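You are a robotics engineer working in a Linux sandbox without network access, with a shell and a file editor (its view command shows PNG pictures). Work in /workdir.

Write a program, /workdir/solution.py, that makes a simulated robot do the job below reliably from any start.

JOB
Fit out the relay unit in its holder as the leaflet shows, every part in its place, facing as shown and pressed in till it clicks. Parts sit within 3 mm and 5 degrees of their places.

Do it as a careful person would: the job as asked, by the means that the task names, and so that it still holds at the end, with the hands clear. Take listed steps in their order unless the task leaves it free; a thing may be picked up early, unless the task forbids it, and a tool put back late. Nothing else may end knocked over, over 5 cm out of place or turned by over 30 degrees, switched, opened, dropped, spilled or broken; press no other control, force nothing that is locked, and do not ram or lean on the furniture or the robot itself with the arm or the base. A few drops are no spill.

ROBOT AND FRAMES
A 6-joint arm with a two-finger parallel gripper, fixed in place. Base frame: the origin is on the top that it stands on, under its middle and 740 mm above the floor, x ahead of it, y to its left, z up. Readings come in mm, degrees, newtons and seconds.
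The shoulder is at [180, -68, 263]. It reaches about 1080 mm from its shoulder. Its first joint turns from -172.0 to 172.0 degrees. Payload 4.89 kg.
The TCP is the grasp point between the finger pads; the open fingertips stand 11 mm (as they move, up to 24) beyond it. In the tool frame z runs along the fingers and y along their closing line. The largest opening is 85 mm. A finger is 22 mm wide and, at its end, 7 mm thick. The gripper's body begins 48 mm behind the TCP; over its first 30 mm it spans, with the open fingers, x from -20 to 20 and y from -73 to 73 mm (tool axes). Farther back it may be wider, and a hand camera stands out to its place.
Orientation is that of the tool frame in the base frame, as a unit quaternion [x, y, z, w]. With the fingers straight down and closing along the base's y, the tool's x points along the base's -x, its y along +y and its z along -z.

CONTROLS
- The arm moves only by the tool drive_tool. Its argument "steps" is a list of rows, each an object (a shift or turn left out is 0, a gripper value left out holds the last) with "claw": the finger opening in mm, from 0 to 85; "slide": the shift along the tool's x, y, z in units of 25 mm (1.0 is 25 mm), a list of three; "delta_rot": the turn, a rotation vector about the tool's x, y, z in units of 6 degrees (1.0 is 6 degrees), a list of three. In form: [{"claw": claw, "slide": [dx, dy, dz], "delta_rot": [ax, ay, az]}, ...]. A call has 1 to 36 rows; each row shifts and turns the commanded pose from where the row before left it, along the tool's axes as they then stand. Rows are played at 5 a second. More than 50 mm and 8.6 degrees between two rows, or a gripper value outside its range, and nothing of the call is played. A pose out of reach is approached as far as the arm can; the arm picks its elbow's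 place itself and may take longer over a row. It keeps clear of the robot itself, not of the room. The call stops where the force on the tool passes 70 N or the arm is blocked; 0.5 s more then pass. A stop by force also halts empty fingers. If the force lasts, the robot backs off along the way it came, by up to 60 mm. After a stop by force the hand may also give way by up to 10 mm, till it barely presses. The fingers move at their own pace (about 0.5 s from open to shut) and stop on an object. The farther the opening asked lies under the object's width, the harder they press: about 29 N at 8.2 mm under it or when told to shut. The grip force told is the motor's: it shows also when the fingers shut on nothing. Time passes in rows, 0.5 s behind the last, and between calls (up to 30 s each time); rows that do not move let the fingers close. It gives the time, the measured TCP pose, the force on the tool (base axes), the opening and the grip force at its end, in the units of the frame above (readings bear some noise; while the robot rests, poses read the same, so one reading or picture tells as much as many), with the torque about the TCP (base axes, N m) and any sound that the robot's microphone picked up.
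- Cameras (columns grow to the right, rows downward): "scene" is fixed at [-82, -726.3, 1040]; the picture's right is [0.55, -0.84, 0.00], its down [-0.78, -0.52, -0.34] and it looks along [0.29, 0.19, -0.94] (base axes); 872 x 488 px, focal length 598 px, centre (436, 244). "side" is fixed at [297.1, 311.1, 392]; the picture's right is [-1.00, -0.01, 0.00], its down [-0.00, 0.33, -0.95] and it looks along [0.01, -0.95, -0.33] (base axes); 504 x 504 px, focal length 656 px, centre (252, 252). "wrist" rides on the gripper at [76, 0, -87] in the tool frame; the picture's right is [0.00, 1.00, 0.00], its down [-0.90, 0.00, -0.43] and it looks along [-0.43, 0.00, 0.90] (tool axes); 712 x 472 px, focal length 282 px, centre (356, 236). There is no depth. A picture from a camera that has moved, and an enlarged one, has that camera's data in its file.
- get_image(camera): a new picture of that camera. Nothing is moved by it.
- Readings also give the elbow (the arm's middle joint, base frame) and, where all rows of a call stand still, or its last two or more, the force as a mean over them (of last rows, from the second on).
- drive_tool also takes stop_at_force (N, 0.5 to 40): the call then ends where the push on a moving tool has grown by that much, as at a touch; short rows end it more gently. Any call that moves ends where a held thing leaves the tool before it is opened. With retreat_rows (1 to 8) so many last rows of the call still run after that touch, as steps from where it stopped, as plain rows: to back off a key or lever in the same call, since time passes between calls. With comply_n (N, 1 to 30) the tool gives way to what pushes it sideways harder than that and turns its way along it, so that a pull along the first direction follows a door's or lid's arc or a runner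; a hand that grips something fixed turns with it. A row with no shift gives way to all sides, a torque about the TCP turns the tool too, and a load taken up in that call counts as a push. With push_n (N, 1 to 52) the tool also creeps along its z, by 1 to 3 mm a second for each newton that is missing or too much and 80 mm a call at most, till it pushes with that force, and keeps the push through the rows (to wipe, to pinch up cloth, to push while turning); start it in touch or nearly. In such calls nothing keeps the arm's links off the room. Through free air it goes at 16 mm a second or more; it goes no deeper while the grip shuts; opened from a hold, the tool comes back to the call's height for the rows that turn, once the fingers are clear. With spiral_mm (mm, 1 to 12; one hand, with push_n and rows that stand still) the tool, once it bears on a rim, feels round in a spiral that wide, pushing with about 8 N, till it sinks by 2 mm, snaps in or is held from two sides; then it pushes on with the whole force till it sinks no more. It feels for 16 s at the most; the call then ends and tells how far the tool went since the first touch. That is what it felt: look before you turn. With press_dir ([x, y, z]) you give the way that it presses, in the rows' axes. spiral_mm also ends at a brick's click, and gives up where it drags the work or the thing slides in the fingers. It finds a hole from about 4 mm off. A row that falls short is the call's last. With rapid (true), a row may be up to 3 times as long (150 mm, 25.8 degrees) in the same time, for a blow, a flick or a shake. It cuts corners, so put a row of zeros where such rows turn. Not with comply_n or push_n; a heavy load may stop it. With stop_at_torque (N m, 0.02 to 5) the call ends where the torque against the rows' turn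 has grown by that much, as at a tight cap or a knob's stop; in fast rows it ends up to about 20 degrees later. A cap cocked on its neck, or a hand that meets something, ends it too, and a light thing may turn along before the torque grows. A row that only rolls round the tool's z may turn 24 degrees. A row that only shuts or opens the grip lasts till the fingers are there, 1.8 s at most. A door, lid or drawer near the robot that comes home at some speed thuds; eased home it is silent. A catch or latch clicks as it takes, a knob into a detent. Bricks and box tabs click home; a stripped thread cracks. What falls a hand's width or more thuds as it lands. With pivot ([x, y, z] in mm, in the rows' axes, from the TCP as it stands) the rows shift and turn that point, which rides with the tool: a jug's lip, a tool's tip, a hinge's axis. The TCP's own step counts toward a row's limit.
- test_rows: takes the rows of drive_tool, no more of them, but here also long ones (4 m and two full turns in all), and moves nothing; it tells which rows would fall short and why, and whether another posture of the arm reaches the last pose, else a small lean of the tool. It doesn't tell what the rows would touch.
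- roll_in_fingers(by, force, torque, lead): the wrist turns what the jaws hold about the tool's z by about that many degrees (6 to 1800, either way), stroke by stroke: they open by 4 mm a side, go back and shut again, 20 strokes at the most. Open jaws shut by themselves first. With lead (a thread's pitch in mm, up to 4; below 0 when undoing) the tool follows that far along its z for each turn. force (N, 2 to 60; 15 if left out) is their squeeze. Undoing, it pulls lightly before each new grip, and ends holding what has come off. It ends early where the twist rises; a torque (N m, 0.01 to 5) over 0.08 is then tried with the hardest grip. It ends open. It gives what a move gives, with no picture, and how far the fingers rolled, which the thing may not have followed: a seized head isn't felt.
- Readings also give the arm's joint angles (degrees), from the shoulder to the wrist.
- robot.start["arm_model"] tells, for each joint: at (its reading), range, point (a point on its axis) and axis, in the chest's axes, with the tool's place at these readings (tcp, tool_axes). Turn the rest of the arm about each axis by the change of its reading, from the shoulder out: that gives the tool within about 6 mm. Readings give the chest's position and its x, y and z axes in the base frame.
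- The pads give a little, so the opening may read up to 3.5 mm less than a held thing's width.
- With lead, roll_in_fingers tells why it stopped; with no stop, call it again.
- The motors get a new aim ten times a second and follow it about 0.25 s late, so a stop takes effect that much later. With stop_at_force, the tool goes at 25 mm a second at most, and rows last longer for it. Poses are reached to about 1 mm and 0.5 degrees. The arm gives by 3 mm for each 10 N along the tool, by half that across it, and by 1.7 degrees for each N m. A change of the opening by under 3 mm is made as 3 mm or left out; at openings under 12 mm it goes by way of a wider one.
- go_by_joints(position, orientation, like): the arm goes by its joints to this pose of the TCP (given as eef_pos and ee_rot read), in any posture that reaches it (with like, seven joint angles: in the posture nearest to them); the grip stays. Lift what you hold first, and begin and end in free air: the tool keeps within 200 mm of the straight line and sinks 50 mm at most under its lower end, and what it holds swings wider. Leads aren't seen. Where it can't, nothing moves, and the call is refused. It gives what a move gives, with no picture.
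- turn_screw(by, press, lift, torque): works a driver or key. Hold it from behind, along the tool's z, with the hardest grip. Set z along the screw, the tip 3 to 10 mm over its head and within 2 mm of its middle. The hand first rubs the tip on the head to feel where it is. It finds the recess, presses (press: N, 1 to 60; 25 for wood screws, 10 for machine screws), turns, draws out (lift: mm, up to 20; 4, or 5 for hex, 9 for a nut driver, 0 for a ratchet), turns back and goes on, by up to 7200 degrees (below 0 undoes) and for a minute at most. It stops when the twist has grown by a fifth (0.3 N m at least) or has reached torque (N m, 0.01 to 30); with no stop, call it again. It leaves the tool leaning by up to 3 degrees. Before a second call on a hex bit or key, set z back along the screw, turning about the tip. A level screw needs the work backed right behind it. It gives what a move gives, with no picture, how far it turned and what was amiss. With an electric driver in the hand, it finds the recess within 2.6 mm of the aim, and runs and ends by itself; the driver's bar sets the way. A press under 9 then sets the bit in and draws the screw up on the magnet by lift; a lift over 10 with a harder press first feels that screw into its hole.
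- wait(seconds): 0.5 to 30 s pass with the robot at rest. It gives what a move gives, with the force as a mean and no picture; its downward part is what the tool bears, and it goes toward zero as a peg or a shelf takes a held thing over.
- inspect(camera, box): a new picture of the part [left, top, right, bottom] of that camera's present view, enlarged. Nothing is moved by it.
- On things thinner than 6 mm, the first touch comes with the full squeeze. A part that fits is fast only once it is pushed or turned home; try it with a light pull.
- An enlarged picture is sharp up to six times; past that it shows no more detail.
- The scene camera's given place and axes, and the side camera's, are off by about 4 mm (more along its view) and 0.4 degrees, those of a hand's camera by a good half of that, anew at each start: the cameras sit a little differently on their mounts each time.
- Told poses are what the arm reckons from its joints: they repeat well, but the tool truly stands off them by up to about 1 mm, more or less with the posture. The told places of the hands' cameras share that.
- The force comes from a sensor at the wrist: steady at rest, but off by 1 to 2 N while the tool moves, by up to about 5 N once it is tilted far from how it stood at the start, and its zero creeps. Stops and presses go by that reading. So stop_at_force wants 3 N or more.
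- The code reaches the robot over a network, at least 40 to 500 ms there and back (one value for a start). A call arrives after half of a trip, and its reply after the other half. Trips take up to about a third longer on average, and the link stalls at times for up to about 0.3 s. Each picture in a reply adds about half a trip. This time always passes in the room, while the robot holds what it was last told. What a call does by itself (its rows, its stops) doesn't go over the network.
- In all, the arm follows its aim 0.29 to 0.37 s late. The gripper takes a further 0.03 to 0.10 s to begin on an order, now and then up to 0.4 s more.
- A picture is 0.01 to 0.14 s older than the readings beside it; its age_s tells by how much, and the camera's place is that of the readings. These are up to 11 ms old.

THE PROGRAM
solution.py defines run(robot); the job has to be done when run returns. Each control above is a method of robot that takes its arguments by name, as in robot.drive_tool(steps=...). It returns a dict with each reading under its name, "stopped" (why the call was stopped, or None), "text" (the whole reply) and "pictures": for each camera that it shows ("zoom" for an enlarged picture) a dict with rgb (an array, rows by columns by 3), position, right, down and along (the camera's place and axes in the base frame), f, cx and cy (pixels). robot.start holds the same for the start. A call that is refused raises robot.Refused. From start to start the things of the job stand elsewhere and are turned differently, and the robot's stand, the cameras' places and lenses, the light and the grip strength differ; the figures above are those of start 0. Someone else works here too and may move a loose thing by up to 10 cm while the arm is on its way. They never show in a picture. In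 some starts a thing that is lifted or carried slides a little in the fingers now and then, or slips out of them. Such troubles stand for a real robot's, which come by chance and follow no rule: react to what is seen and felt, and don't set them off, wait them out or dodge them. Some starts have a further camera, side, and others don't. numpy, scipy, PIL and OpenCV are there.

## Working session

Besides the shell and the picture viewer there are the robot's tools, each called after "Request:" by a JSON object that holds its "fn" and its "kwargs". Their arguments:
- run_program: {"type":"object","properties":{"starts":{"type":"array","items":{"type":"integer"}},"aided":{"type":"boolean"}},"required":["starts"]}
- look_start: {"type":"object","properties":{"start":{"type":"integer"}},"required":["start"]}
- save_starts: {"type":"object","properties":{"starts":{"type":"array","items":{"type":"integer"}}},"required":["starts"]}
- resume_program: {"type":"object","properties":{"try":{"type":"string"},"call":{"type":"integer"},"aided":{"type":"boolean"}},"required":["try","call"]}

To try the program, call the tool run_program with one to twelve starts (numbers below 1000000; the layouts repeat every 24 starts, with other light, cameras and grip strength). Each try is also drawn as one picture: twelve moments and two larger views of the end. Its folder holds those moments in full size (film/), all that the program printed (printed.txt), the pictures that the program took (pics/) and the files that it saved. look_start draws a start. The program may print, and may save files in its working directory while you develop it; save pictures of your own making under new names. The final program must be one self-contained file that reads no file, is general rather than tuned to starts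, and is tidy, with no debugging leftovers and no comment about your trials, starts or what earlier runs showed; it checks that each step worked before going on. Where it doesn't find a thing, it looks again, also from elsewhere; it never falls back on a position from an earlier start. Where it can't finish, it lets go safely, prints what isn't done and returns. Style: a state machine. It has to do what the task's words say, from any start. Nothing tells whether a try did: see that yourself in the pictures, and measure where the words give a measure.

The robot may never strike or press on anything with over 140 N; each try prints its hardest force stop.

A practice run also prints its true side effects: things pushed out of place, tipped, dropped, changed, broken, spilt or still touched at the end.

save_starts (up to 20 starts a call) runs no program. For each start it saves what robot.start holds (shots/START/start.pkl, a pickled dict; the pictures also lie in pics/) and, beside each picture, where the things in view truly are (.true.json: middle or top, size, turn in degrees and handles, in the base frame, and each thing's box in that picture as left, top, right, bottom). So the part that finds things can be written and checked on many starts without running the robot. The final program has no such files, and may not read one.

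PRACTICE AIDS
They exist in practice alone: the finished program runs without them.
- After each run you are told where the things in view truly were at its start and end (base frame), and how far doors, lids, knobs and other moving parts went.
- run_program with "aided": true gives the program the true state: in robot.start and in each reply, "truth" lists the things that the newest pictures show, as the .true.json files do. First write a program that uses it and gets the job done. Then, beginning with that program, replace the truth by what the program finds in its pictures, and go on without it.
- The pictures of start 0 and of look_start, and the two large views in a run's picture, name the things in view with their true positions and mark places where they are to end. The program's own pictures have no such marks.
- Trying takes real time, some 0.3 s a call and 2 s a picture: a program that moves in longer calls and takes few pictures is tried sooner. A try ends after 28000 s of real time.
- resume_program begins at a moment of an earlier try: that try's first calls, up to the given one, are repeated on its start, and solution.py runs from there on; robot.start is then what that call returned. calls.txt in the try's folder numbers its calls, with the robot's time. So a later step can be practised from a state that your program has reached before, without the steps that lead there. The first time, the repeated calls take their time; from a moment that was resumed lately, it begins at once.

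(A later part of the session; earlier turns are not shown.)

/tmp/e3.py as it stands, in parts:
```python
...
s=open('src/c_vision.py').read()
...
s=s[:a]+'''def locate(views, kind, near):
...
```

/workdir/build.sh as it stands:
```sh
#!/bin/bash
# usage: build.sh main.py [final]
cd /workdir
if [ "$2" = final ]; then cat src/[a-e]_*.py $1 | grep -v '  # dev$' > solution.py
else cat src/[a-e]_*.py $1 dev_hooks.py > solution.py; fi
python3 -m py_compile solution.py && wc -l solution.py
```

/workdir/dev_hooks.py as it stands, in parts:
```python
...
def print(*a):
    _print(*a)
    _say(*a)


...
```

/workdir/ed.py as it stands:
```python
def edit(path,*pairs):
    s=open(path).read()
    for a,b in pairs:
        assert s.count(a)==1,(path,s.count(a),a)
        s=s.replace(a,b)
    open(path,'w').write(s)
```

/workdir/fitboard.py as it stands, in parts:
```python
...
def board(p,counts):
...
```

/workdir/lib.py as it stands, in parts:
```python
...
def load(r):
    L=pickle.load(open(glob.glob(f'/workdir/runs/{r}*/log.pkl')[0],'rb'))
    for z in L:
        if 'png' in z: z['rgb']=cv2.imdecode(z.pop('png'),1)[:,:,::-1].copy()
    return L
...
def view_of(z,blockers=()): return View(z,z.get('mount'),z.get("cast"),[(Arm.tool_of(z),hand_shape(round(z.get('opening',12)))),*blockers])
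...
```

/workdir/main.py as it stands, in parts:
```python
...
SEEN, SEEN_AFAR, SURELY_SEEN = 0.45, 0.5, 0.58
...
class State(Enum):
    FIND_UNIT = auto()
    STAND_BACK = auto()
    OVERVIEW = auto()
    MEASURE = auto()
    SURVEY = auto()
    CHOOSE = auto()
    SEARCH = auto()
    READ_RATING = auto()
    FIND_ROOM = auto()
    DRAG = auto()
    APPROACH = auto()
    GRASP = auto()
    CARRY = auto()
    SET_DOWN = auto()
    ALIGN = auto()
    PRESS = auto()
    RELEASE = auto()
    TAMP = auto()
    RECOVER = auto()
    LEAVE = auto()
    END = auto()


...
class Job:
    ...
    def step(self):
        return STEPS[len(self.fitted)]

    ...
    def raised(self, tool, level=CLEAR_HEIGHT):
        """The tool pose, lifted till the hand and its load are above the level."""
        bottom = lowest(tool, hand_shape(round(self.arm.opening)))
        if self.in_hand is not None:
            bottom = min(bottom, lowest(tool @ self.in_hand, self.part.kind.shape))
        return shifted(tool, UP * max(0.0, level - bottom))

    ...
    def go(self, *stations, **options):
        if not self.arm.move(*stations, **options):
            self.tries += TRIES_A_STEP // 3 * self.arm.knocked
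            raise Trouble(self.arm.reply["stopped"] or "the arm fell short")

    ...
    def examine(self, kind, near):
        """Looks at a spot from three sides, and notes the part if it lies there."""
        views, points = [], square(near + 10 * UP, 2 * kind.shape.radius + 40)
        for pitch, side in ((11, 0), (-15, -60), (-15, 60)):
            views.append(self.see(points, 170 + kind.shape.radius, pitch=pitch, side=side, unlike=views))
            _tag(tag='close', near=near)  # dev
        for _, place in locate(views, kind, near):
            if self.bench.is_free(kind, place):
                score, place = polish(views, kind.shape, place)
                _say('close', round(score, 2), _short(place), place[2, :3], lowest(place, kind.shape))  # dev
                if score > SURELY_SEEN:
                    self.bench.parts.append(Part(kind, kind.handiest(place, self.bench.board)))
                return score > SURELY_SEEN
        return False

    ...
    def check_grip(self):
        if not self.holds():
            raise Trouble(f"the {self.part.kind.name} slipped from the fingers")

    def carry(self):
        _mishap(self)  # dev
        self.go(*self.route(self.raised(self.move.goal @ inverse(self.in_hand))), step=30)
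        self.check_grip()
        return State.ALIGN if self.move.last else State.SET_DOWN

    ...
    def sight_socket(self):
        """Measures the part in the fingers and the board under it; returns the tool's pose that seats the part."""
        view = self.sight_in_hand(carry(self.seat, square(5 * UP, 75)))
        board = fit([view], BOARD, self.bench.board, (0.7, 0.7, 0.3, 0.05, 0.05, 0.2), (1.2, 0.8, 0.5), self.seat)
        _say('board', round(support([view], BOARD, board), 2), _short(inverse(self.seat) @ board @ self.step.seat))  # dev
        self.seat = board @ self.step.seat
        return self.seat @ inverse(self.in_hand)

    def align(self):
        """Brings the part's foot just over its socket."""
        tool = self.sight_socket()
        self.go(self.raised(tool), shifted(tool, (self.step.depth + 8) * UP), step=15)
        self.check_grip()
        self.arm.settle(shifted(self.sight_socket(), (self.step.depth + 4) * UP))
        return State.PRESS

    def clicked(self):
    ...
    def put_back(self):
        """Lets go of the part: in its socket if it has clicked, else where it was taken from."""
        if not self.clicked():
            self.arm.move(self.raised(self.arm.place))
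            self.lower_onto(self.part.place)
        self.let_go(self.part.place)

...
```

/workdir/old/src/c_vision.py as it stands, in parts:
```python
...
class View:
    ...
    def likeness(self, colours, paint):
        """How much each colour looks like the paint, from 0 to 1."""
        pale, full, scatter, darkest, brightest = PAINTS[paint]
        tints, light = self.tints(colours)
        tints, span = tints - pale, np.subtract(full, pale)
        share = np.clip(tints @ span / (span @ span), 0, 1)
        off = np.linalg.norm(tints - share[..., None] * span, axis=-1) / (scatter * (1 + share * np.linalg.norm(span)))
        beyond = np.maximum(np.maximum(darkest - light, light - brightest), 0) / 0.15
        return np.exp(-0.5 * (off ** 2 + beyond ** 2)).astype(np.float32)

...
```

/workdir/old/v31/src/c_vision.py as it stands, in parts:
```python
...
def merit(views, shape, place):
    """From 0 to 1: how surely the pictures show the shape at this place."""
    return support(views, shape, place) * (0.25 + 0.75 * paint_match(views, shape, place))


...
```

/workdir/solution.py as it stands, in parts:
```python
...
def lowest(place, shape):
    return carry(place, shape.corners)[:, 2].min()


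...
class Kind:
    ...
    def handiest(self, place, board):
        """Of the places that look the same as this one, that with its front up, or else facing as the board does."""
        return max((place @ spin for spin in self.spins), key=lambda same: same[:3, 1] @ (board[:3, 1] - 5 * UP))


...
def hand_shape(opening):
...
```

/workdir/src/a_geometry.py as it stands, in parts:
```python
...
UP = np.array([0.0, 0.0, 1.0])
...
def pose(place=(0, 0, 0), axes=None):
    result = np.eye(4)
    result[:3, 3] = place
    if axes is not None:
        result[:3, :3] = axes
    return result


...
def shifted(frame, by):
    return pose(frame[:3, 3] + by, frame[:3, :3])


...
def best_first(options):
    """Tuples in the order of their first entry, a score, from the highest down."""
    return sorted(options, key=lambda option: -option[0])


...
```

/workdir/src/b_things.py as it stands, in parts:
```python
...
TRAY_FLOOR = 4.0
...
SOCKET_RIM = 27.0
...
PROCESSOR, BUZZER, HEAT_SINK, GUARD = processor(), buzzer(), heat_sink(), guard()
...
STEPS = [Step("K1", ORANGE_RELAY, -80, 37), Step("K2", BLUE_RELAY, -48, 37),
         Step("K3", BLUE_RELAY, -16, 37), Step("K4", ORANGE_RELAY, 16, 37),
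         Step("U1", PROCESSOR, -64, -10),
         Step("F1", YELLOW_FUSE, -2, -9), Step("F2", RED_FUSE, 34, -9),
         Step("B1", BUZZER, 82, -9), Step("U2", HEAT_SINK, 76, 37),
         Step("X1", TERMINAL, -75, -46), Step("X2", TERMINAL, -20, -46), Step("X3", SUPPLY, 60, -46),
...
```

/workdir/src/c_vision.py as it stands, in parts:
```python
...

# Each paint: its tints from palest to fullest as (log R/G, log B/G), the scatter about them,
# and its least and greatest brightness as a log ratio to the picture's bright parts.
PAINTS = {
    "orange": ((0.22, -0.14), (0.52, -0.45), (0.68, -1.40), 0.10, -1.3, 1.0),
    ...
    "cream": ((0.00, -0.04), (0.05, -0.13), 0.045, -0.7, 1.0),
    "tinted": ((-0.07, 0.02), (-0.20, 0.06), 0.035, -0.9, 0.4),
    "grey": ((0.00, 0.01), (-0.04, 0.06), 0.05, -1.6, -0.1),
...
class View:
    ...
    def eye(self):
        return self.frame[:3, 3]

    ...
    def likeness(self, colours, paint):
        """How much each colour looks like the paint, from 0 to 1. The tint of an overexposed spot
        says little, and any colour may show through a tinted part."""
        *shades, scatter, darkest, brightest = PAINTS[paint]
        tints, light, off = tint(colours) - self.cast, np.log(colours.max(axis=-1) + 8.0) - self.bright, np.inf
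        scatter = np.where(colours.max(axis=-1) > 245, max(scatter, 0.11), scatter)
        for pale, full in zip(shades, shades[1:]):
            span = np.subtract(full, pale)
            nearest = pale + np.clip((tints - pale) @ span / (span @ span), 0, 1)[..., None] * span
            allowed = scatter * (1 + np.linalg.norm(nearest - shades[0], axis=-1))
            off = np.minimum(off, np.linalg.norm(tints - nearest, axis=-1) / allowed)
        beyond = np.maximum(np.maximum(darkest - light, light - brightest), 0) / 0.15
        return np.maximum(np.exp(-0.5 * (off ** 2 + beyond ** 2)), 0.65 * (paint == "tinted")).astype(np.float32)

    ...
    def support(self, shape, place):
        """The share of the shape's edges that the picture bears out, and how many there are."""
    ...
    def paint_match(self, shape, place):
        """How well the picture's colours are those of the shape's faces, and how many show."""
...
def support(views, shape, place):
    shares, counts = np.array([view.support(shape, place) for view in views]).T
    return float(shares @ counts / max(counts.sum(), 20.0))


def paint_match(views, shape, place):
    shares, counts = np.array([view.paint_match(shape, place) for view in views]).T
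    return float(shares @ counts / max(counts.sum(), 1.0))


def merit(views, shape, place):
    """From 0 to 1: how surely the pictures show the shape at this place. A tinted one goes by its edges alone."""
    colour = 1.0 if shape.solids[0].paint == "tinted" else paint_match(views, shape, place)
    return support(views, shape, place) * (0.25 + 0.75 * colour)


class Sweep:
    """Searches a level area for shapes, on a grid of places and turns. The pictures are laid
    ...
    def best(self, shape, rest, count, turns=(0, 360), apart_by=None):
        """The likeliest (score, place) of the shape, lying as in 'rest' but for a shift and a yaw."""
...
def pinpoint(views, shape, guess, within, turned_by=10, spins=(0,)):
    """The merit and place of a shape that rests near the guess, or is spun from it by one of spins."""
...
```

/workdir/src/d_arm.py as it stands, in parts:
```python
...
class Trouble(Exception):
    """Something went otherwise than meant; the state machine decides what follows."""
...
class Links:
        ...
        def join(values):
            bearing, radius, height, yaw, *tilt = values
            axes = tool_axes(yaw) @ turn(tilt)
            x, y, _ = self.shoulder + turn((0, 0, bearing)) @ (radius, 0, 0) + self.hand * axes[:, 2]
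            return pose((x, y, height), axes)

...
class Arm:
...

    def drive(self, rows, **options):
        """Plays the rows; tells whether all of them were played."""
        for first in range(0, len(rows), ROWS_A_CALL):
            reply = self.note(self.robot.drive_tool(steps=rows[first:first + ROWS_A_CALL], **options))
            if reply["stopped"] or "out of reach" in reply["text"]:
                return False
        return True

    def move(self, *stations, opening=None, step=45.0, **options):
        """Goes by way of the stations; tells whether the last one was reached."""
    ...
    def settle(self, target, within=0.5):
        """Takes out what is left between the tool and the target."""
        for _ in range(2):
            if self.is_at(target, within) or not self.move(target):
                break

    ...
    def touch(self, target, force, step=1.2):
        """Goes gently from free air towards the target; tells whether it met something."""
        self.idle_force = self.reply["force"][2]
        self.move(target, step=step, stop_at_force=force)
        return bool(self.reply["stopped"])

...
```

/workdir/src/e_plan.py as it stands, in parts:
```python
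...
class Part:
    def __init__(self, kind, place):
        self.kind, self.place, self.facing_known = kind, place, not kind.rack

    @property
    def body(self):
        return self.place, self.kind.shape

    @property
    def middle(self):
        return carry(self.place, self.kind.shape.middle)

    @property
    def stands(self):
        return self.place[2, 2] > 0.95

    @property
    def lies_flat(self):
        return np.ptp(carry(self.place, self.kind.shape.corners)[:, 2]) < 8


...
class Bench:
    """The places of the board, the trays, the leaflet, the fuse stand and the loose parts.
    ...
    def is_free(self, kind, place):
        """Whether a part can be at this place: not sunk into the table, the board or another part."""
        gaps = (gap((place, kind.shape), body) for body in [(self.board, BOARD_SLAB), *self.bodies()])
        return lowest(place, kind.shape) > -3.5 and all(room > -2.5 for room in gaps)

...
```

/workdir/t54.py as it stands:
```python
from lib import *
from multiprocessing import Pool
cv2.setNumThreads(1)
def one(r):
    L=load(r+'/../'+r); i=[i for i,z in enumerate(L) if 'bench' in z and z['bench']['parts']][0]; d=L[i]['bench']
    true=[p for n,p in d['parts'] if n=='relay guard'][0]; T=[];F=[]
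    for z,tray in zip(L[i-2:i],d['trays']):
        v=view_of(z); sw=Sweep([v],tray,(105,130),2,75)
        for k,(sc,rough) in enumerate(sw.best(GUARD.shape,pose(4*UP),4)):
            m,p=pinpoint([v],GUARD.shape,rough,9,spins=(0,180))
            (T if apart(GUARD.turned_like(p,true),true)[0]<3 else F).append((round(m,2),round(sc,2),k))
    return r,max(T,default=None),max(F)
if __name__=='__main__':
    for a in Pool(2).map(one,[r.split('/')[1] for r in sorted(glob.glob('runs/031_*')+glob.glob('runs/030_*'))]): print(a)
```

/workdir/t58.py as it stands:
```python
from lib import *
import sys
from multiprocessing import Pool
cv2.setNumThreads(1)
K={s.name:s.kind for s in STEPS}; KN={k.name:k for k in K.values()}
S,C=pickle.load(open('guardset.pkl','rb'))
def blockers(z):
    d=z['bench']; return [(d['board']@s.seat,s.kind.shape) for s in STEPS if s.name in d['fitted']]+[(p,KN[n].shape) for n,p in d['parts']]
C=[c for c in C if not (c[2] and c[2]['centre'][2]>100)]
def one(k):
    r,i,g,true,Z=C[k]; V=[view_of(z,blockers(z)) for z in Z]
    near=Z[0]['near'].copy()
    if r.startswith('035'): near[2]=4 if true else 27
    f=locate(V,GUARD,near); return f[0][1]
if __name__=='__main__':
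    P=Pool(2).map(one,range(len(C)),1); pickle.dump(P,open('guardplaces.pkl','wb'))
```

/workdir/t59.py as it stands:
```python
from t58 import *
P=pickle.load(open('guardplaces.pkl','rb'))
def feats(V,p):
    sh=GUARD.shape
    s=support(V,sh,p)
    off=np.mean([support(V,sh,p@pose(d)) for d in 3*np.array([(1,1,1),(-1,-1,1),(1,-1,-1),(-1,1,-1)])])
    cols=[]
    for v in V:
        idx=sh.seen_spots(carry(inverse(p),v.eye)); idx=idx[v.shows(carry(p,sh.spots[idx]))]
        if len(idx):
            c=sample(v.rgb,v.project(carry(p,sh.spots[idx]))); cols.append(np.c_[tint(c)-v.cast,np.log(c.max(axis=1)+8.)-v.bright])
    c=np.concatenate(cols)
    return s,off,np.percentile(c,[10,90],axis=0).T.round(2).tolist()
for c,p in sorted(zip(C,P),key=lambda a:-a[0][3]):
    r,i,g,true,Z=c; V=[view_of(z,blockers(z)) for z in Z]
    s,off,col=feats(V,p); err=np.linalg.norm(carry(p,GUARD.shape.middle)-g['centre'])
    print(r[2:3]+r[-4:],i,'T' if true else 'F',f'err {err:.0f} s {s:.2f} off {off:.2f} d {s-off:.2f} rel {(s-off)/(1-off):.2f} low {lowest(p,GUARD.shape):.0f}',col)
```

```bash
cd /workdir && sed -i 's/key=lambda a:-a\[0\]\[3\]/key=lambda a:not a[0][3]/' t59.py && python3 t59.py
```

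```text
5t104 104 T err 1 s 0.63 off 0.18 d 0.45 rel 0.55 low -0 [[-0.16, -0.07], [0.04, 0.13], [-0.44, -0.19]]
5t104 174 T err 1 s 0.65 off 0.19 d 0.46 rel 0.57 low -0 [[-0.16, -0.07], [0.04, 0.13], [-0.44, -0.19]]
5t107 101 T err 1 s 0.77 off 0.26 d 0.52 rel 0.70 low 4 [[-0.1, -0.04], [0.02, 0.07], [-0.43, -0.05]]
5t107 171 T err 1 s 0.78 off 0.23 d 0.55 rel 0.72 low 3 [[-0.11, -0.04], [0.02, 0.07], [-0.43, -0.06]]
5t107 219 T err 1 s 0.78 off 0.26 d 0.53 rel 0.71 low 4 [[-0.1, -0.04], [0.02, 0.07], [-0.45, -0.05]]
5t107 226 T err 1 s 0.78 off 0.28 d 0.51 rel 0.70 low 2 [[-0.09, -0.04], [0.02, 0.07], [-0.47, -0.06]]
6t104 39 T err 2 s 0.80 off 0.21 d 0.59 rel 0.75 low 5 [[-0.19, -0.04], [0.02, 0.15], [-0.38, -0.16]]
6t104 106 T err 2 s 0.70 off 0.34 d 0.36 rel 0.55 low 20 [[-0.49, -0.05], [-0.24, 0.03], [-0.76, -0.35]]
6t104 261 T err 2 s 0.70 off 0.32 d 0.37 rel 0.55 low 20 [[-0.47, -0.05], [-0.22, 0.03], [-0.75, -0.23]]
6t105 36 T err 1 s 0.59 off 0.13 d 0.45 rel 0.52 low 6 [[-0.16, -0.05], [0.02, 0.13], [-0.51, -0.15]]
6t107 33 T err 1 s 0.77 off 0.23 d 0.54 rel 0.70 low 4 [[-0.1, -0.04], [0.02, 0.03], [-0.34, -0.05]]
6t108 43 T err 2 s 0.57 off 0.11 d 0.45 rel 0.51 low -0 [[-0.19, -0.09], [0.09, 0.16], [-0.39, -0.16]]
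6t111 36 T err 1 s 0.70 off 0.13 d 0.57 rel 0.66 low -0 [[-0.17, -0.06], [0.01, 0.14], [-0.46, -0.18]]
5t104 107 F err 93 s 0.38 off 0.24 d 0.15 rel 0.19 low 28 [[-0.41, 0.02], [-0.25, 0.15], [-0.88, 0.01]]
5t104 110 F err 89 s 0.35 off 0.26 d 0.09 rel 0.12 low -8 [[-0.17, 0.01], [0.0, 0.15], [-0.76, -0.08]]
5t104 114 F err 223 s 0.47 off 0.24 d 0.23 rel 0.30 low 34 [[-0.02, 0.02], [-0.04, -0.01], [-0.88, 0.03]]
5t104 118 F err 89 s 0.37 off 0.26 d 0.11 rel 0.15 low -7 [[-0.17, 0.01], [0.0, 0.16], [-0.74, -0.15]]
5t104 122 F err 168 s 0.56 off 0.33 d 0.23 rel 0.35 low 14 [[-0.75, 0.01], [-0.43, 0.07], [-0.94, -0.16]]
5t107 104 F err 83 s 0.46 off 0.27 d 0.19 rel 0.25 low -14 [[-0.17, 0.0], [0.0, 0.15], [-0.66, -0.12]]
5t107 108 F err 1 s 0.77 off 0.23 d 0.53 rel 0.69 low 2 [[-0.1, -0.04], [0.02, 0.07], [-0.47, -0.06]]
5t107 111 F err 233 s 0.47 off 0.26 d 0.21 rel 0.29 low 37 [[-0.45, 0.02], [-0.27, 0.01], [-0.99, 0.03]]
5t107 115 F err 28 s 0.42 off 0.22 d 0.20 rel 0.25 low 2 [[-0.09, -0.0], [0.0, 0.04], [-0.42, -0.0]]
5t107 119 F err 164 s 0.46 off 0.31 d 0.15 rel 0.21 low -1 [[-0.67, 0.01], [-0.43, 0.14], [-0.93, -0.02]]
6t104 49 F err 104 s 0.56 off 0.33 d 0.23 rel 0.34 low 24 [[-0.77, -0.04], [-0.39, 0.01], [-0.76, -0.2]]
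6t104 52 F err 94 s 0.58 off 0.38 d 0.20 rel 0.33 low -2 [[-0.82, -0.13], [-0.43, -0.11], [-0.74, -0.31]]
6t104 55 F err 86 s 0.43 off 0.28 d 0.15 rel 0.21 low 22 [[-0.7, -0.0], [-0.36, -0.03], [-0.68, -0.13]]
6t104 58 F err 53 s 0.44 off 0.25 d 0.19 rel 0.25 low 18 [[-0.41, 0.01], [-0.25, 0.13], [-0.81, -0.11]]
6t104 62 F err 23 s 0.41 off 0.26 d 0.15 rel 0.20 low 1 [[-0.22, 0.01], [-0.06, 0.14], [-0.84, -0.13]]
6t105 33 F err 158 s 0.55 off 0.31 d 0.25 rel 0.35 low -1 [[-0.88, -0.1], [-0.45, -0.07], [-0.8, -0.25]]
6t108 33 F err 158 s 0.42 off 0.25 d 0.16 rel 0.22 low -1 [[-0.83, 0.01], [-0.4, 0.07], [-1.1, 0.01]]
6t108 36 F err 218 s 0.51 off 0.35 d 0.16 rel 0.25 low 16 [[-0.86, -0.02], [-0.45, -0.02], [-0.78, -0.15]]
6t108 39 F err 229 s 0.51 off 0.31 d 0.20 rel 0.28 low 5 [[-0.9, -0.16], [-0.44, -0.1], [-0.82, -0.25]]
6t108 54 F err 111 s 0.55 off 0.21 d 0.34 rel 0.43 low -13 [[-0.89, -0.09], [-0.43, -0.08], [-0.81, -0.2]]
6t108 57 F err 90 s 0.52 off 0.30 d 0.22 rel 0.32 low 1 [[-0.86, -0.01], [-0.43, 0.05], [-0.81, -0.27]]
6t111 33 F err 115 s 0.37 off 0.19 d 0.19 rel 0.23 low 6 [[-0.18, -0.01], [0.01, 0.17], [-0.67, -0.04]]
6t114 33 F err 139 s 0.40 off 0.14 d 0.26 rel 0.30 low -5 [[-0.16, -0.01], [0.01, 0.16], [-0.55, -0.15]]
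6t114 36 F err 231 s 0.48 off 0.22 d 0.26 rel 0.33 low 21 [[-0.76, 0.01], [-0.4, -0.03], [-0.71, -0.1]]
6t114 39 F err 203 s 0.49 off 0.27 d 0.22 rel 0.31 low -1 [[-0.78, 0.01], [-0.41, 0.02], [-0.8, -0.12]]
6t114 43 F err 97 s 0.33 off 0.10 d 0.23 rel 0.25 low -4 [[-0.17, -0.01], [0.0, 0.16], [-0.48, -0.05]]
6t114 46 F err 154 s 0.53 off 0.24 d 0.29 rel 0.39 low 42 [[-0.37, 0.01], [-0.2, 0.02], [-1.15, 0.01]]
```

```bash
cd /workdir && PYTHONPATH=. python3 - <<'E'
from ed import edit
edit('src/c_vision.py',
('"tinted": ((-0.07, 0.02), (-0.20, 0.06), 0.035, -0.9, 0.4),','"tinted": ((-0.19, 0.15), (-0.07, 0.02), (-0.50, -0.24), 0.04, -0.85, 0.4),'),
('''        """How much each colour looks like the paint, from 0 to 1. The tint of an overexposed spot
        says little, and any colour may show through a tinted part."""''','''        """How much each colour looks like the paint, from 0 to 1. The tint of an overexposed spot says little."""'''),
('return np.maximum(np.exp(-0.5 * (off ** 2 + beyond ** 2)), 0.65 * (paint == "tinted")).astype(np.float32)','return np.exp(-0.5 * (off ** 2 + beyond ** 2)).astype(np.float32)'),
('''    """From 0 to 1: how surely the pictures show the shape at this place. A tinted one goes by its edges alone."""
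    colour = 1.0 if shape.solids[0].paint == "tinted" else paint_match(views, shape, place)
    return support(views, shape, place) * (0.25 + 0.75 * colour)''','''    """From 0 to 1: how surely the pictures show the shape at this place."""
    return support(views, shape, place) * (0.25 + 0.75 * paint_match(views, shape, place))'''),
('''# Each paint: its tints from palest to fullest as (log R/G, log B/G), the scatter about them,
# and its least and greatest brightness as a log ratio to the picture's bright parts.''','''# Each paint: its tints from palest to fullest as (log R/G, log B/G), the scatter about them,
# and its least and greatest brightness as a log ratio to the picture's bright parts.
# Those of the tinted guard are the table's, a tray's and the board's, seen through it.'''))
E
cat > t60.py <<'E'
from t58 import *
P=pickle.load(open('guardplaces.pkl','rb'))
T=[];F=[]
for c,p in zip(C,P):
    r,i,g,true,Z=c; V=[view_of(z,blockers(z)) for z in Z]
    err=np.linalg.norm(carry(p,GUARD.shape.middle)-g['centre'])
    (T if err<4 else F).append((round(merit(V,GUARD.shape,p),2),round(float(paint_match(V,GUARD.shape,p)),2)))
print(sorted(T)); print(sorted(F)[::-1][:10])
def scan(k):
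    r,i,g,z=S[k]; d=z['bench']; v=view_of(z,blockers(z)); kind=GUARD
    t=(np.array([*v.centre*0+v.size/2])-v.centre)/v.focal; ray=v.frame[:3,:3]@np.r_[t,1]; spot=v.eye-ray*v.eye[2]/ray[2]
    b=Bench(None,d['board'],d['trays'],d['leaflet'],[s for s in STEPS if s.name in d['fitted']]); b.parts=[Part(KN[n],p) for n,p in d['parts']]
    floors = [TRAY_FLOOR] + [SOCKET_RIM] * bool(np.linalg.norm(spot - b.board[:3, 3]) < 260)
    rests = [shifted(rest, floor * UP) for floor in floors for rest in [kind.upright, *kind.rests]]
    sw=Sweep([v], pose(spot), (180, 180), 2, 80)
    roughs = best_first((score, rough) for rest in rests for score, rough in sw.best(kind.shape, rest, 4) if score > 0.2 and b.is_free(kind, rough))
    ok=lambda p: np.linalg.norm((carry(p,kind.shape.middle)-g['centre'])[:2])<20
    f=best_first(pinpoint([v], kind.shape, rough, 9, spins=(0, 180)) for _, rough in roughs[:12])
    return f"{r} {i} z{g['centre'][2]} tilt {g.get('tilt')} rough "+' '.join(f"{s:.2f}{'*' if ok(p) else ''}" for s,p in roughs[:12])+' | '+' '.join(f"{s:.2f}{'*' if ok(p) else ''}" for s,p in f[:6])
if __name__=='__main__':
    for l in Pool(2).map(scan,range(len(S)),1): print(l)
E
time python3 t60.py; python3 t54.py
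```

```text
[(0.5, 0.84), (0.55, 0.92), (0.6, 0.82), (0.6, 0.92), (0.61, 0.91), (0.62, 0.83), (0.68, 0.95), (0.71, 0.89), (0.71, 0.9), (0.72, 0.89), (0.72, 0.89), (0.72, 0.89), (0.74, 0.94), (0.75, 0.92)]
[(0.35, 0.8), (0.35, 0.68), (0.3, 0.64), (0.3, 0.58), (0.3, 0.39), (0.29, 0.69), (0.29, 0.65), (0.28, 0.31), (0.27, 0.49), (0.26, 0.62)]
035_start104 103 z30.0 tilt 90 rough 0.70* 0.69* 0.56* 0.56 0.56 0.55 0.55 0.55* 0.53 0.52 0.52 0.52 | 0.75* 0.75* 0.49* 0.48* 0.37 0.37
035_start104 113 z30.0 tilt 90 rough 0.62* 0.62* 0.52* 0.52* 0.51* 0.50 0.50 0.50* 0.50 0.49* 0.49* 0.46 | 0.72* 0.71* 0.48* 0.48* 0.41* 0.41*
035_start104 173 z30.0 tilt 90 rough 0.65* 0.64* 0.58* 0.58* 0.55* 0.55* 0.53 0.53 0.50 0.50 0.49 0.49 | 0.77* 0.77* 0.48* 0.46* 0.46 0.45
035_start107 100 z28.0 tilt 7 rough 0.71* 0.71* 0.68* 0.68 0.67 0.65 0.63 0.61* 0.61* 0.59 0.59* 0.57* | 0.72* 0.71* 0.63* 0.63* 0.63* 0.60
035_start107 107 z28.0 tilt 7 rough 0.78* 0.77* 0.77* 0.68 0.68 0.68* 0.68* 0.64* 0.58 0.58 0.57 0.57 | 0.62* 0.62* 0.61* 0.52 0.52 0.46*
035_start107 114 z28.0 tilt 7 rough 0.64 0.64 0.63 0.63* 0.63* 0.63 0.63* 0.62 0.62 0.61 0.61 0.60 | 0.44 0.44 0.44* 0.42* 0.42* 0.40
035_start107 170 z28.0 tilt 7 rough 0.69* 0.69* 0.69* 0.66 0.65 0.63 0.63 0.58* 0.58 0.58 0.56 0.56 | 0.65* 0.62* 0.62* 0.59 0.59 0.56*
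036_start104 38 z27.0 tilt 174 rough 0.70* 0.70* 0.68* 0.61* 0.61* 0.58* 0.58* 0.58 0.57 0.57* 0.57* 0.56 | 0.59* 0.59* 0.56* 0.47* 0.47* 0.35
036_start104 48 z64.0 tilt 180 rough 0.58 0.58 0.58 0.58 0.58 0.58 0.57 0.56 0.55 0.55 0.55 0.55 | 0.34 0.34 0.34 0.33 0.28 0.28
036_start104 61 z64.0 tilt 180 rough 0.48 0.48 0.47 0.47 0.47 0.47 0.47 0.46 0.46 0.46 0.46 0.46 | 0.41 0.41 0.38 0.34 0.34 0.28
036_start104 96 z64.0 tilt 180 rough 0.69 0.69 0.69 0.59 0.59 0.59 0.58 0.58 0.57 0.55 0.55 0.54 | 0.39 0.39 0.37 0.31 0.31 0.31
036_start105 32 z28.0 tilt 5 rough 0.72* 0.72* 0.71* 0.71* 0.71* 0.63 0.63 0.62* 0.62* 0.60* 0.60* 0.59* | 0.49* 0.46* 0.46* 0.46* 0.44* 0.44*
036_start107 32 z25.0 tilt 3 rough 0.76* 0.76* 0.75* 0.67 0.67 0.61 0.61 0.61* 0.60 0.60 0.59* 0.59* | 0.72* 0.72* 0.72* 0.57 0.57 0.53*
036_start108 32 z17.0 tilt 180 rough 0.50 0.50 0.48 0.47 0.47 0.46 0.46 0.46 0.46 0.46 0.46 0.46 | 0.36 0.36 0.36 0.34 0.33 0.32
036_start108 42 z17.0 tilt 180 rough 0.65* 0.63* 0.63* 0.61 0.61 0.57 0.57 0.55* 0.55* 0.52* 0.52* 0.52* | 0.75 0.75 0.71 0.71 0.54* 0.51*
036_start108 53 z64.0 tilt 180 rough 0.54 0.53 0.53 0.48 0.48 0.48 0.47 0.47 0.47 0.47 0.47 0.46 | 0.32 0.32 0.32 0.30 0.22 0.22
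036_start108 66 z64.0 tilt 180 rough 0.57 0.57 0.50 0.50 0.42 0.42 0.42 0.42 0.41 0.41 0.41 0.41 | 0.39 0.39 0.38 0.38 0.35 0.35
036_start111 32 z27.0 tilt 11 rough 0.71* 0.71 0.71 0.71* 0.71* 0.67 0.67 0.63 0.63 0.62* 0.61 0.61 | 0.52* 0.52* 0.52* 0.50 0.50 0.48
036_start114 32 z17.0 tilt 180 rough 0.66 0.66 0.63 0.63 0.62 0.62 0.62 0.62* 0.62* 0.61* 0.59 0.59 | 0.55 0.51 0.46 0.45* 0.45* 0.45*
036_start114 42 z17.0 tilt 180 rough 0.65 0.65 0.65 0.62* 0.62* 0.62* 0.61 0.61 0.60 0.60 0.58 0.58 | 0.68* 0.67* 0.67* 0.46 0.46 0.46
036_start114 178 z17.0 tilt 180 rough 0.59 0.59 0.59 0.59 0.58 0.57 0.57 0.57 0.56 0.56 0.56 0.56 | 0.26 0.26 0.25 0.24 0.24 0.24
036_start114 288 z17.0 tilt 180 rough 0.62 0.61 0.59 0.59 0.58 0.58 0.58 0.56* 0.56* 0.56 0.56 0.56 | 0.47 0.47 0.44 0.40 0.39 0.39
('030_start128', (0.85, 0.74, 0), (0.57, 0.42, 1))
('030_start149', (0.89, 0.72, 0), (0.62, 0.42, 1))
('030_start190', (0.86, 0.78, 0), (0.6, 0.45, 1))
('031_start101', (0.82, 0.71, 0), (0.59, 0.42, 1))
('031_start126', (0.88, 0.83, 0), (0.64, 0.45, 2))
('031_start139', (0.71, 0.77, 0), (0.55, 0.44, 1))
('031_start147', (0.84, 0.67, 0), (0.62, 0.4, 1))
('031_start158', (0.84, 0.74, 0), (0.61, 0.41, 2))
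('031_start164', (0.81, 0.78, 0), (0.62, 0.45, 1))
('031_start175', (0.88, 0.76, 0), (0.6, 0.4, 2))
('031_start180', (0.77, 0.66, 0), (0.54, 0.38, 1))
('031_start183', (0.85, 0.78, 0), (0.33, 0.57, 1))
('031_start186', (0.82, 0.71, 0), (0.23, 0.47, 3))
('031_start192', (0.82, 0.74, 0), (0.58, 0.44, 1))
('031_start40', (0.85, 0.83, 0), (0.6, 0.49, 1))
real	1m47.368s
user	3m21.279s
sys	0m0.727s
```

```bash
cd /workdir && cat runs/03[0-6]*/trace.txt | grep -o 'stopped in row [0-9]*: [^;|(]*' | sed 's/row [0-9]*/row N/' | sort | uniq -c; cat runs/03[0-6]*/trace.txt | grep '^Trouble' | cut -c1-150| sort | uniq -c | sort -rn | head -20
```

```text
      5 stopped in row N: it sank and bears again, or is held from two sides
      1 stopped in row N: the arm was blocked 
    351 stopped in row N: the force on the tool changed by as much as was asked
     15 stopped in row N: the held thing left the tool
     24 Trouble in READ_RATING: the red fuse isn't where it was
     14 Trouble in GRASP: the grip on the red fuse is amiss
     13 Trouble in CARRY: the red fuse slipped from the fingers
     12 Trouble in GRASP: the red fuse isn't between the fingers
     11 Trouble in SEARCH: no relay guard is to be seen
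      9 Trouble in FIND_UNIT: blind on purpose
      9 Trouble in CARRY: the terminal block slipped from the fingers
      8 Trouble in SURVEY: no way to a viewpoint
      8 Trouble in CARRY: the relay guard slipped from the fingers
      6 Trouble in CARRY: the buzzer slipped from the fingers
      5 Trouble in CARRY: the blue relay slipped from the fingers
      5 Trouble in APPROACH: the relay guard isn't where it was
      5 Trouble in ALIGN: the arm fell short
      3 Trouble in SEARCH: no buzzer is to be seen
      3 Trouble in GRASP: the relay guard isn't between the fingers
      3 Trouble in CARRY: the orange relay slipped from the fingers
      2 Trouble in SEARCH: no red fuse is to be seen
      2 Trouble in RELEASE: the relay guard doesn't stand in its socket
      2 Trouble in OVERVIEW: the relay unit and both trays don't show
      2 Trouble in GRASP: the processor module isn't between the fingers
```

```bash
cd /workdir && PYTHONPATH=. python3 - <<'E'
from ed import edit
edit('src/d_arm.py',
('''    def drive(self, rows, **options):''','''    @property
    def touched(self):
        """Whether the last move ended at a touch."""
        return "as much as was asked" in str(self.reply["stopped"])

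    def drive(self, rows, **options):'''),
('''        self.move(target, step=step, stop_at_force=force)
        return bool(self.reply["stopped"])''','''        self.move(target, step=step, stop_at_force=force)
        return self.touched'''))
edit('main.py',
('''    PRESS = auto()
''','''    TURN_OVER = auto()
    PRESS = auto()
'''),
('''        """The tool pose, lifted till the hand and its load are above the level."""
        bottom = lowest(tool, hand_shape(round(self.arm.opening)))
        if self.in_hand is not None:
            bottom = min(bottom, lowest(tool @ self.in_hand, self.part.kind.shape))
''','''        """The tool pose, lifted till the hand and its load are above the level, and above the part that is due."""
        bottom = lowest(tool, hand_shape(round(self.arm.opening)))
        if self.in_hand is not None:
            bottom = min(bottom, lowest(tool @ self.in_hand, self.part.kind.shape))
        elif self.part is not None:
            level = max(level, self.part.heights.max() + 10)
'''),
('''                if score > SURELY_SEEN:
                    self.bench.parts.append(Part(kind, kind.handiest(place, self.bench.board)))
                return score > SURELY_SEEN
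''','''                found = score > (SEEN if kind is GUARD else SURELY_SEEN)
                if found:
                    self.bench.parts.append(Part(kind, kind.handiest(place, self.bench.board)))
                return found
'''),
('''        tool = self.sight_socket()
        self.go(self.raised(tool), shifted(tool, (self.step.depth + 8) * UP), step=15)
        self.check_grip()
        self.arm.settle(shifted(self.sight_socket(), (self.step.depth + 4) * UP))
        return State.PRESS
''','''        arm, tool = self.arm, self.sight_socket()
        if not arm.move(self.raised(tool), shifted(tool, (self.step.depth + 8) * UP), step=15, stop_at_force=8):
            if arm.touched and self.part.kind is GUARD:
                return State.TURN_OVER
            raise Trouble(f"the {self.part.kind.name} doesn't get to its socket")
        self.check_grip()
        arm.settle(shifted(self.sight_socket(), (self.step.depth + 4) * UP))
        return State.PRESS

    def turn_over(self):
        """The guard looks the same either way up, but meets the relays if its closed side is down.
        It is then put back, to be turned over."""
        self.put_back()
        self.part.place = self.part.place @ GUARD.flips[0]
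        return State.CHOOSE
'''))
edit('src/e_plan.py',
('''    @property
    def stands(self):''','''    @property
    def heights(self):
        return carry(self.place, self.kind.shape.corners)[:, 2]

    @property
    def stands(self):'''),
('return np.ptp(carry(self.place, self.kind.shape.corners)[:, 2]) < 8','return np.ptp(self.heights) < 8'))
E
./build.sh main.py && echo "_DROPS=['rails']; _FIRST=['K1','K2','K3','K4','rails']; _UPTO=5; _SEED=12" >> solution.py
```

```text
2033 solution.py
```

Request:
{"fn": "run_program", "kwargs": {"starts": [104,108,114], "aided": true}}

```text
start 104: the program ran to its end; ended at 571 s after 273 calls; force stops 0; side effects: none; picture: runs/037_start104/film.png
truly, at the start (base frame, mm): power relay middle [184.0, -360.0, 18.0], turned -70.0 degrees; power relay middle [163.0, -272.0, 18.0], turned -86.0 degrees; power relay middle [252.0, -343.0, 18.0], turned -62.0 degrees; power relay middle [231.0, -256.0, 18.0], turned -81.0 degrees; blade fuse middle [145.0, -806.0, 17.0], turned -90.0 degrees; blade fuse middle [145.0, -856.0, 17.0], turned -90.0 degrees; terminal block middle [203.0, -786.0, 16.0], turned -82.0 degrees; terminal block middle [203.0, -876.0, 16.0], turned -96.0 degrees; supply block middle [258.0, -786.0, 16.0], turned -98.0 degrees; processor module middle [258.0, -871.0, 13.0], turned -85.0 degrees; heat sink middle [310.0, -786.0, 17.0], turned -78.0 degrees; buzzer middle [310.0, -871.0, 14.0], turned -90.0 degrees; relay guard middle [316.0, -281.0, 21.0], turned -74.0 degrees; relay unit middle [273.0, -550.0, 18.0], turned -90.0 degrees
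truly, at the end (base frame, mm): power relay middle [310.0, -470.0, 34.0], turned -90.0 degrees; power relay middle [310.0, -535.0, 34.0], turned -90.0 degrees; power relay middle [310.0, -502.0, 34.0], turned -90.0 degrees; power relay middle [310.0, -566.0, 34.0], turned -90.0 degrees; blade fuse middle [145.0, -806.0, 17.0], turned -90.0 degrees; blade fuse middle [145.0, -856.0, 17.0], turned -90.0 degrees; terminal block middle [203.0, -786.0, 16.0], turned -82.0 degrees; terminal block middle [203.0, -876.0, 16.0], turned -96.0 degrees; supply block middle [258.0, -786.0, 16.0], turned -98.0 degrees; processor module middle [258.0, -871.0, 13.0], turned -85.0 degrees; heat sink middle [310.0, -786.0, 17.0], turned -78.0 degrees; buzzer middle [310.0, -871.0, 14.0], turned -90.0 degrees; relay guard middle [310.0, -518.0, 36.0], turned -90.0 degrees; relay unit middle [274.0, -550.0, 18.0], turned -90.0 degrees; relay kit tray middle [246.0, -298.0, 6.0], turned -76.0 degrees; leaflet middle [564.0, -575.0, 133.0], turned -92.0 degrees
Trouble in CARRY: the relay guard slipped from the fingers
Trouble in CARRY: stopped in row 15: the held thing left the tool; the commanded pose is now the measured one

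start 108: the program ran to its end; ended at 3385 s after 877 calls; force stops 0; side effects: none; picture: runs/037_start108/film.png
truly, at the start (base frame, mm): power relay middle [321.0, 182.0, 18.0], turned 18.0 degrees; power relay middle [233.0, 163.0, 18.0], turned 2.0 degrees; power relay middle [306.0, 251.0, 18.0], turned 26.0 degrees; power relay middle [218.0, 231.0, 18.0], turned 7.0 degrees; blade fuse middle [853.0, 156.0, 17.0], turned 12.0 degrees; blade fuse middle [902.0, 166.0, 17.0], turned 12.0 degrees; terminal block middle [822.0, 209.0, 16.0], turned 20.0 degrees; terminal block middle [910.0, 227.0, 16.0], turned 6.0 degrees; supply block middle [810.0, 263.0, 16.0], turned 4.0 degrees; processor module middle [894.0, 280.0, 13.0], turned 17.0 degrees; heat sink middle [800.0, 314.0, 17.0], turned 24.0 degrees; buzzer middle [883.0, 331.0, 14.0], turned 12.0 degrees; relay guard middle [246.0, 316.0, 21.0], turned 14.0 degrees; relay unit middle [550.0, 273.0, 18.0], turned 0.0 degrees
truly, at the end (base frame, mm): power relay middle [471.0, 310.0, 35.0], turned 1.0 degrees; power relay middle [534.0, 310.0, 34.0], turned 0.0 degrees; power relay middle [504.0, 311.0, 36.0], turned 0.0 degrees; power relay middle [566.0, 310.0, 34.0], turned 0.0 degrees; blade fuse middle [853.0, 156.0, 17.0], turned 12.0 degrees; blade fuse middle [902.0, 166.0, 17.0], turned 12.0 degrees; terminal block middle [822.0, 209.0, 16.0], turned 20.0 degrees; terminal block middle [910.0, 227.0, 16.0], turned 6.0 degrees; supply block middle [810.0, 263.0, 16.0], turned 4.0 degrees; processor module middle [894.0, 280.0, 13.0], turned 17.0 degrees; heat sink middle [800.0, 314.0, 17.0], turned 24.0 degrees; buzzer middle [883.0, 331.0, 14.0],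 turned 12.0 degrees; relay guard middle [543.0, 276.0, 49.0], turned -1.0 degrees; relay kit tray middle [261.0, 246.0, 6.0], turned 12.0 degrees; scrap tray middle [-100.0, 228.0, 13.0], turned 0.0 degrees; relay unit middle [550.0, 274.0, 18.0], turned 0.0 degrees
Trouble in CARRY: the relay guard slipped from the fingers
Trouble in CARRY: stopped in row 16: the held thing left the tool; the commanded pose is now the measured one
Trouble in SEARCH: no relay guard is to be seen
Trouble in SEARCH: no relay guard is to be seen
Trouble in SEARCH: no relay guard is to be seen
Not done: relay guard at rails, processor module at U1, yellow fuse at F1, red fuse at F2, buzzer at B1, heat sink at U2, terminal block at X1, terminal block at X2, supply block at X3

start 114: the program ran to its end; ended at 823 s after 349 calls; force stops 0; side effects: none; picture: runs/037_start114/film.png
truly, at the start (base frame, mm): power relay middle [177.0, -329.0, 18.0], turned -84.0 degrees; power relay middle [177.0, -239.0, 18.0], turned -100.0 degrees; power relay middle [247.0, -329.0, 18.0], turned -76.0 degrees; power relay middle [247.0, -239.0, 18.0], turned -95.0 degrees; blade fuse middle [111.0, -767.0, 17.0], turned -122.0 degrees; blade fuse middle [85.0, -809.0, 17.0], turned -122.0 degrees; terminal block middle [171.0, -781.0, 16.0], turned -114.0 degrees; terminal block middle [123.0, -857.0, 16.0], turned -128.0 degrees; supply block middle [218.0, -810.0, 16.0], turned -130.0 degrees; processor module middle [172.0, -882.0, 13.0], turned -117.0 degrees; heat sink middle [262.0, -838.0, 17.0], turned -110.0 degrees; buzzer middle [216.0, -910.0, 14.0], turned -122.0 degrees; relay guard middle [324.0, -284.0, 21.0], turned -88.0 degrees; relay unit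 middle [273.0, -550.0, 18.0], turned -90.0 degrees; leaflet middle [553.0, -431.0, 133.0], turned -88.0 degrees; relay kit tray middle [252.0, -284.0, 6.0], turned -90.0 degrees
truly, at the end (base frame, mm): power relay middle [309.0, -469.0, 34.0], turned -90.0 degrees; power relay middle [309.0, -533.0, 34.0], turned -89.0 degrees; power relay middle [309.0, -501.0, 34.0], turned -89.0 degrees; power relay middle [309.0, -565.0, 34.0], turned -90.0 degrees; blade fuse middle [111.0, -767.0, 17.0], turned -122.0 degrees; blade fuse middle [85.0, -809.0, 17.0], turned -122.0 degrees; terminal block middle [171.0, -781.0, 16.0], turned -114.0 degrees; terminal block middle [123.0, -857.0, 16.0], turned -128.0 degrees; supply block middle [218.0, -810.0, 16.0], turned -130.0 degrees; processor module middle [172.0, -882.0, 13.0], turned -117.0 degrees; heat sink middle [262.0, -838.0, 17.0], turned -110.0 degrees; buzzer middle [216.0, -910.0, 14.0], turned -122.0 degrees; relay guard middle [309.0, -517.0, 36.0], turned 90.0 degrees; relay unit middle [273.0, -549.0, 18.0], turned -90.0 degrees; leaflet middle [553.0, -431.0, 133.0], turned -88.0 degrees; small parts tray middle [166.0, -831.0, 6.0], turned -122.0 degrees
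Trouble in CARRY: the relay guard slipped from the fingers
Trouble in CARRY: stopped in row 6: the held thing left the tool; the commanded pose is now the measured one
Trouble in CARRY: stopped in row 4: the held thing left the tool; the commanded pose is now the measured one
Trouble in CARRY: stopped in row 6: the held thing left the tool; the commanded pose is now the measured one
```

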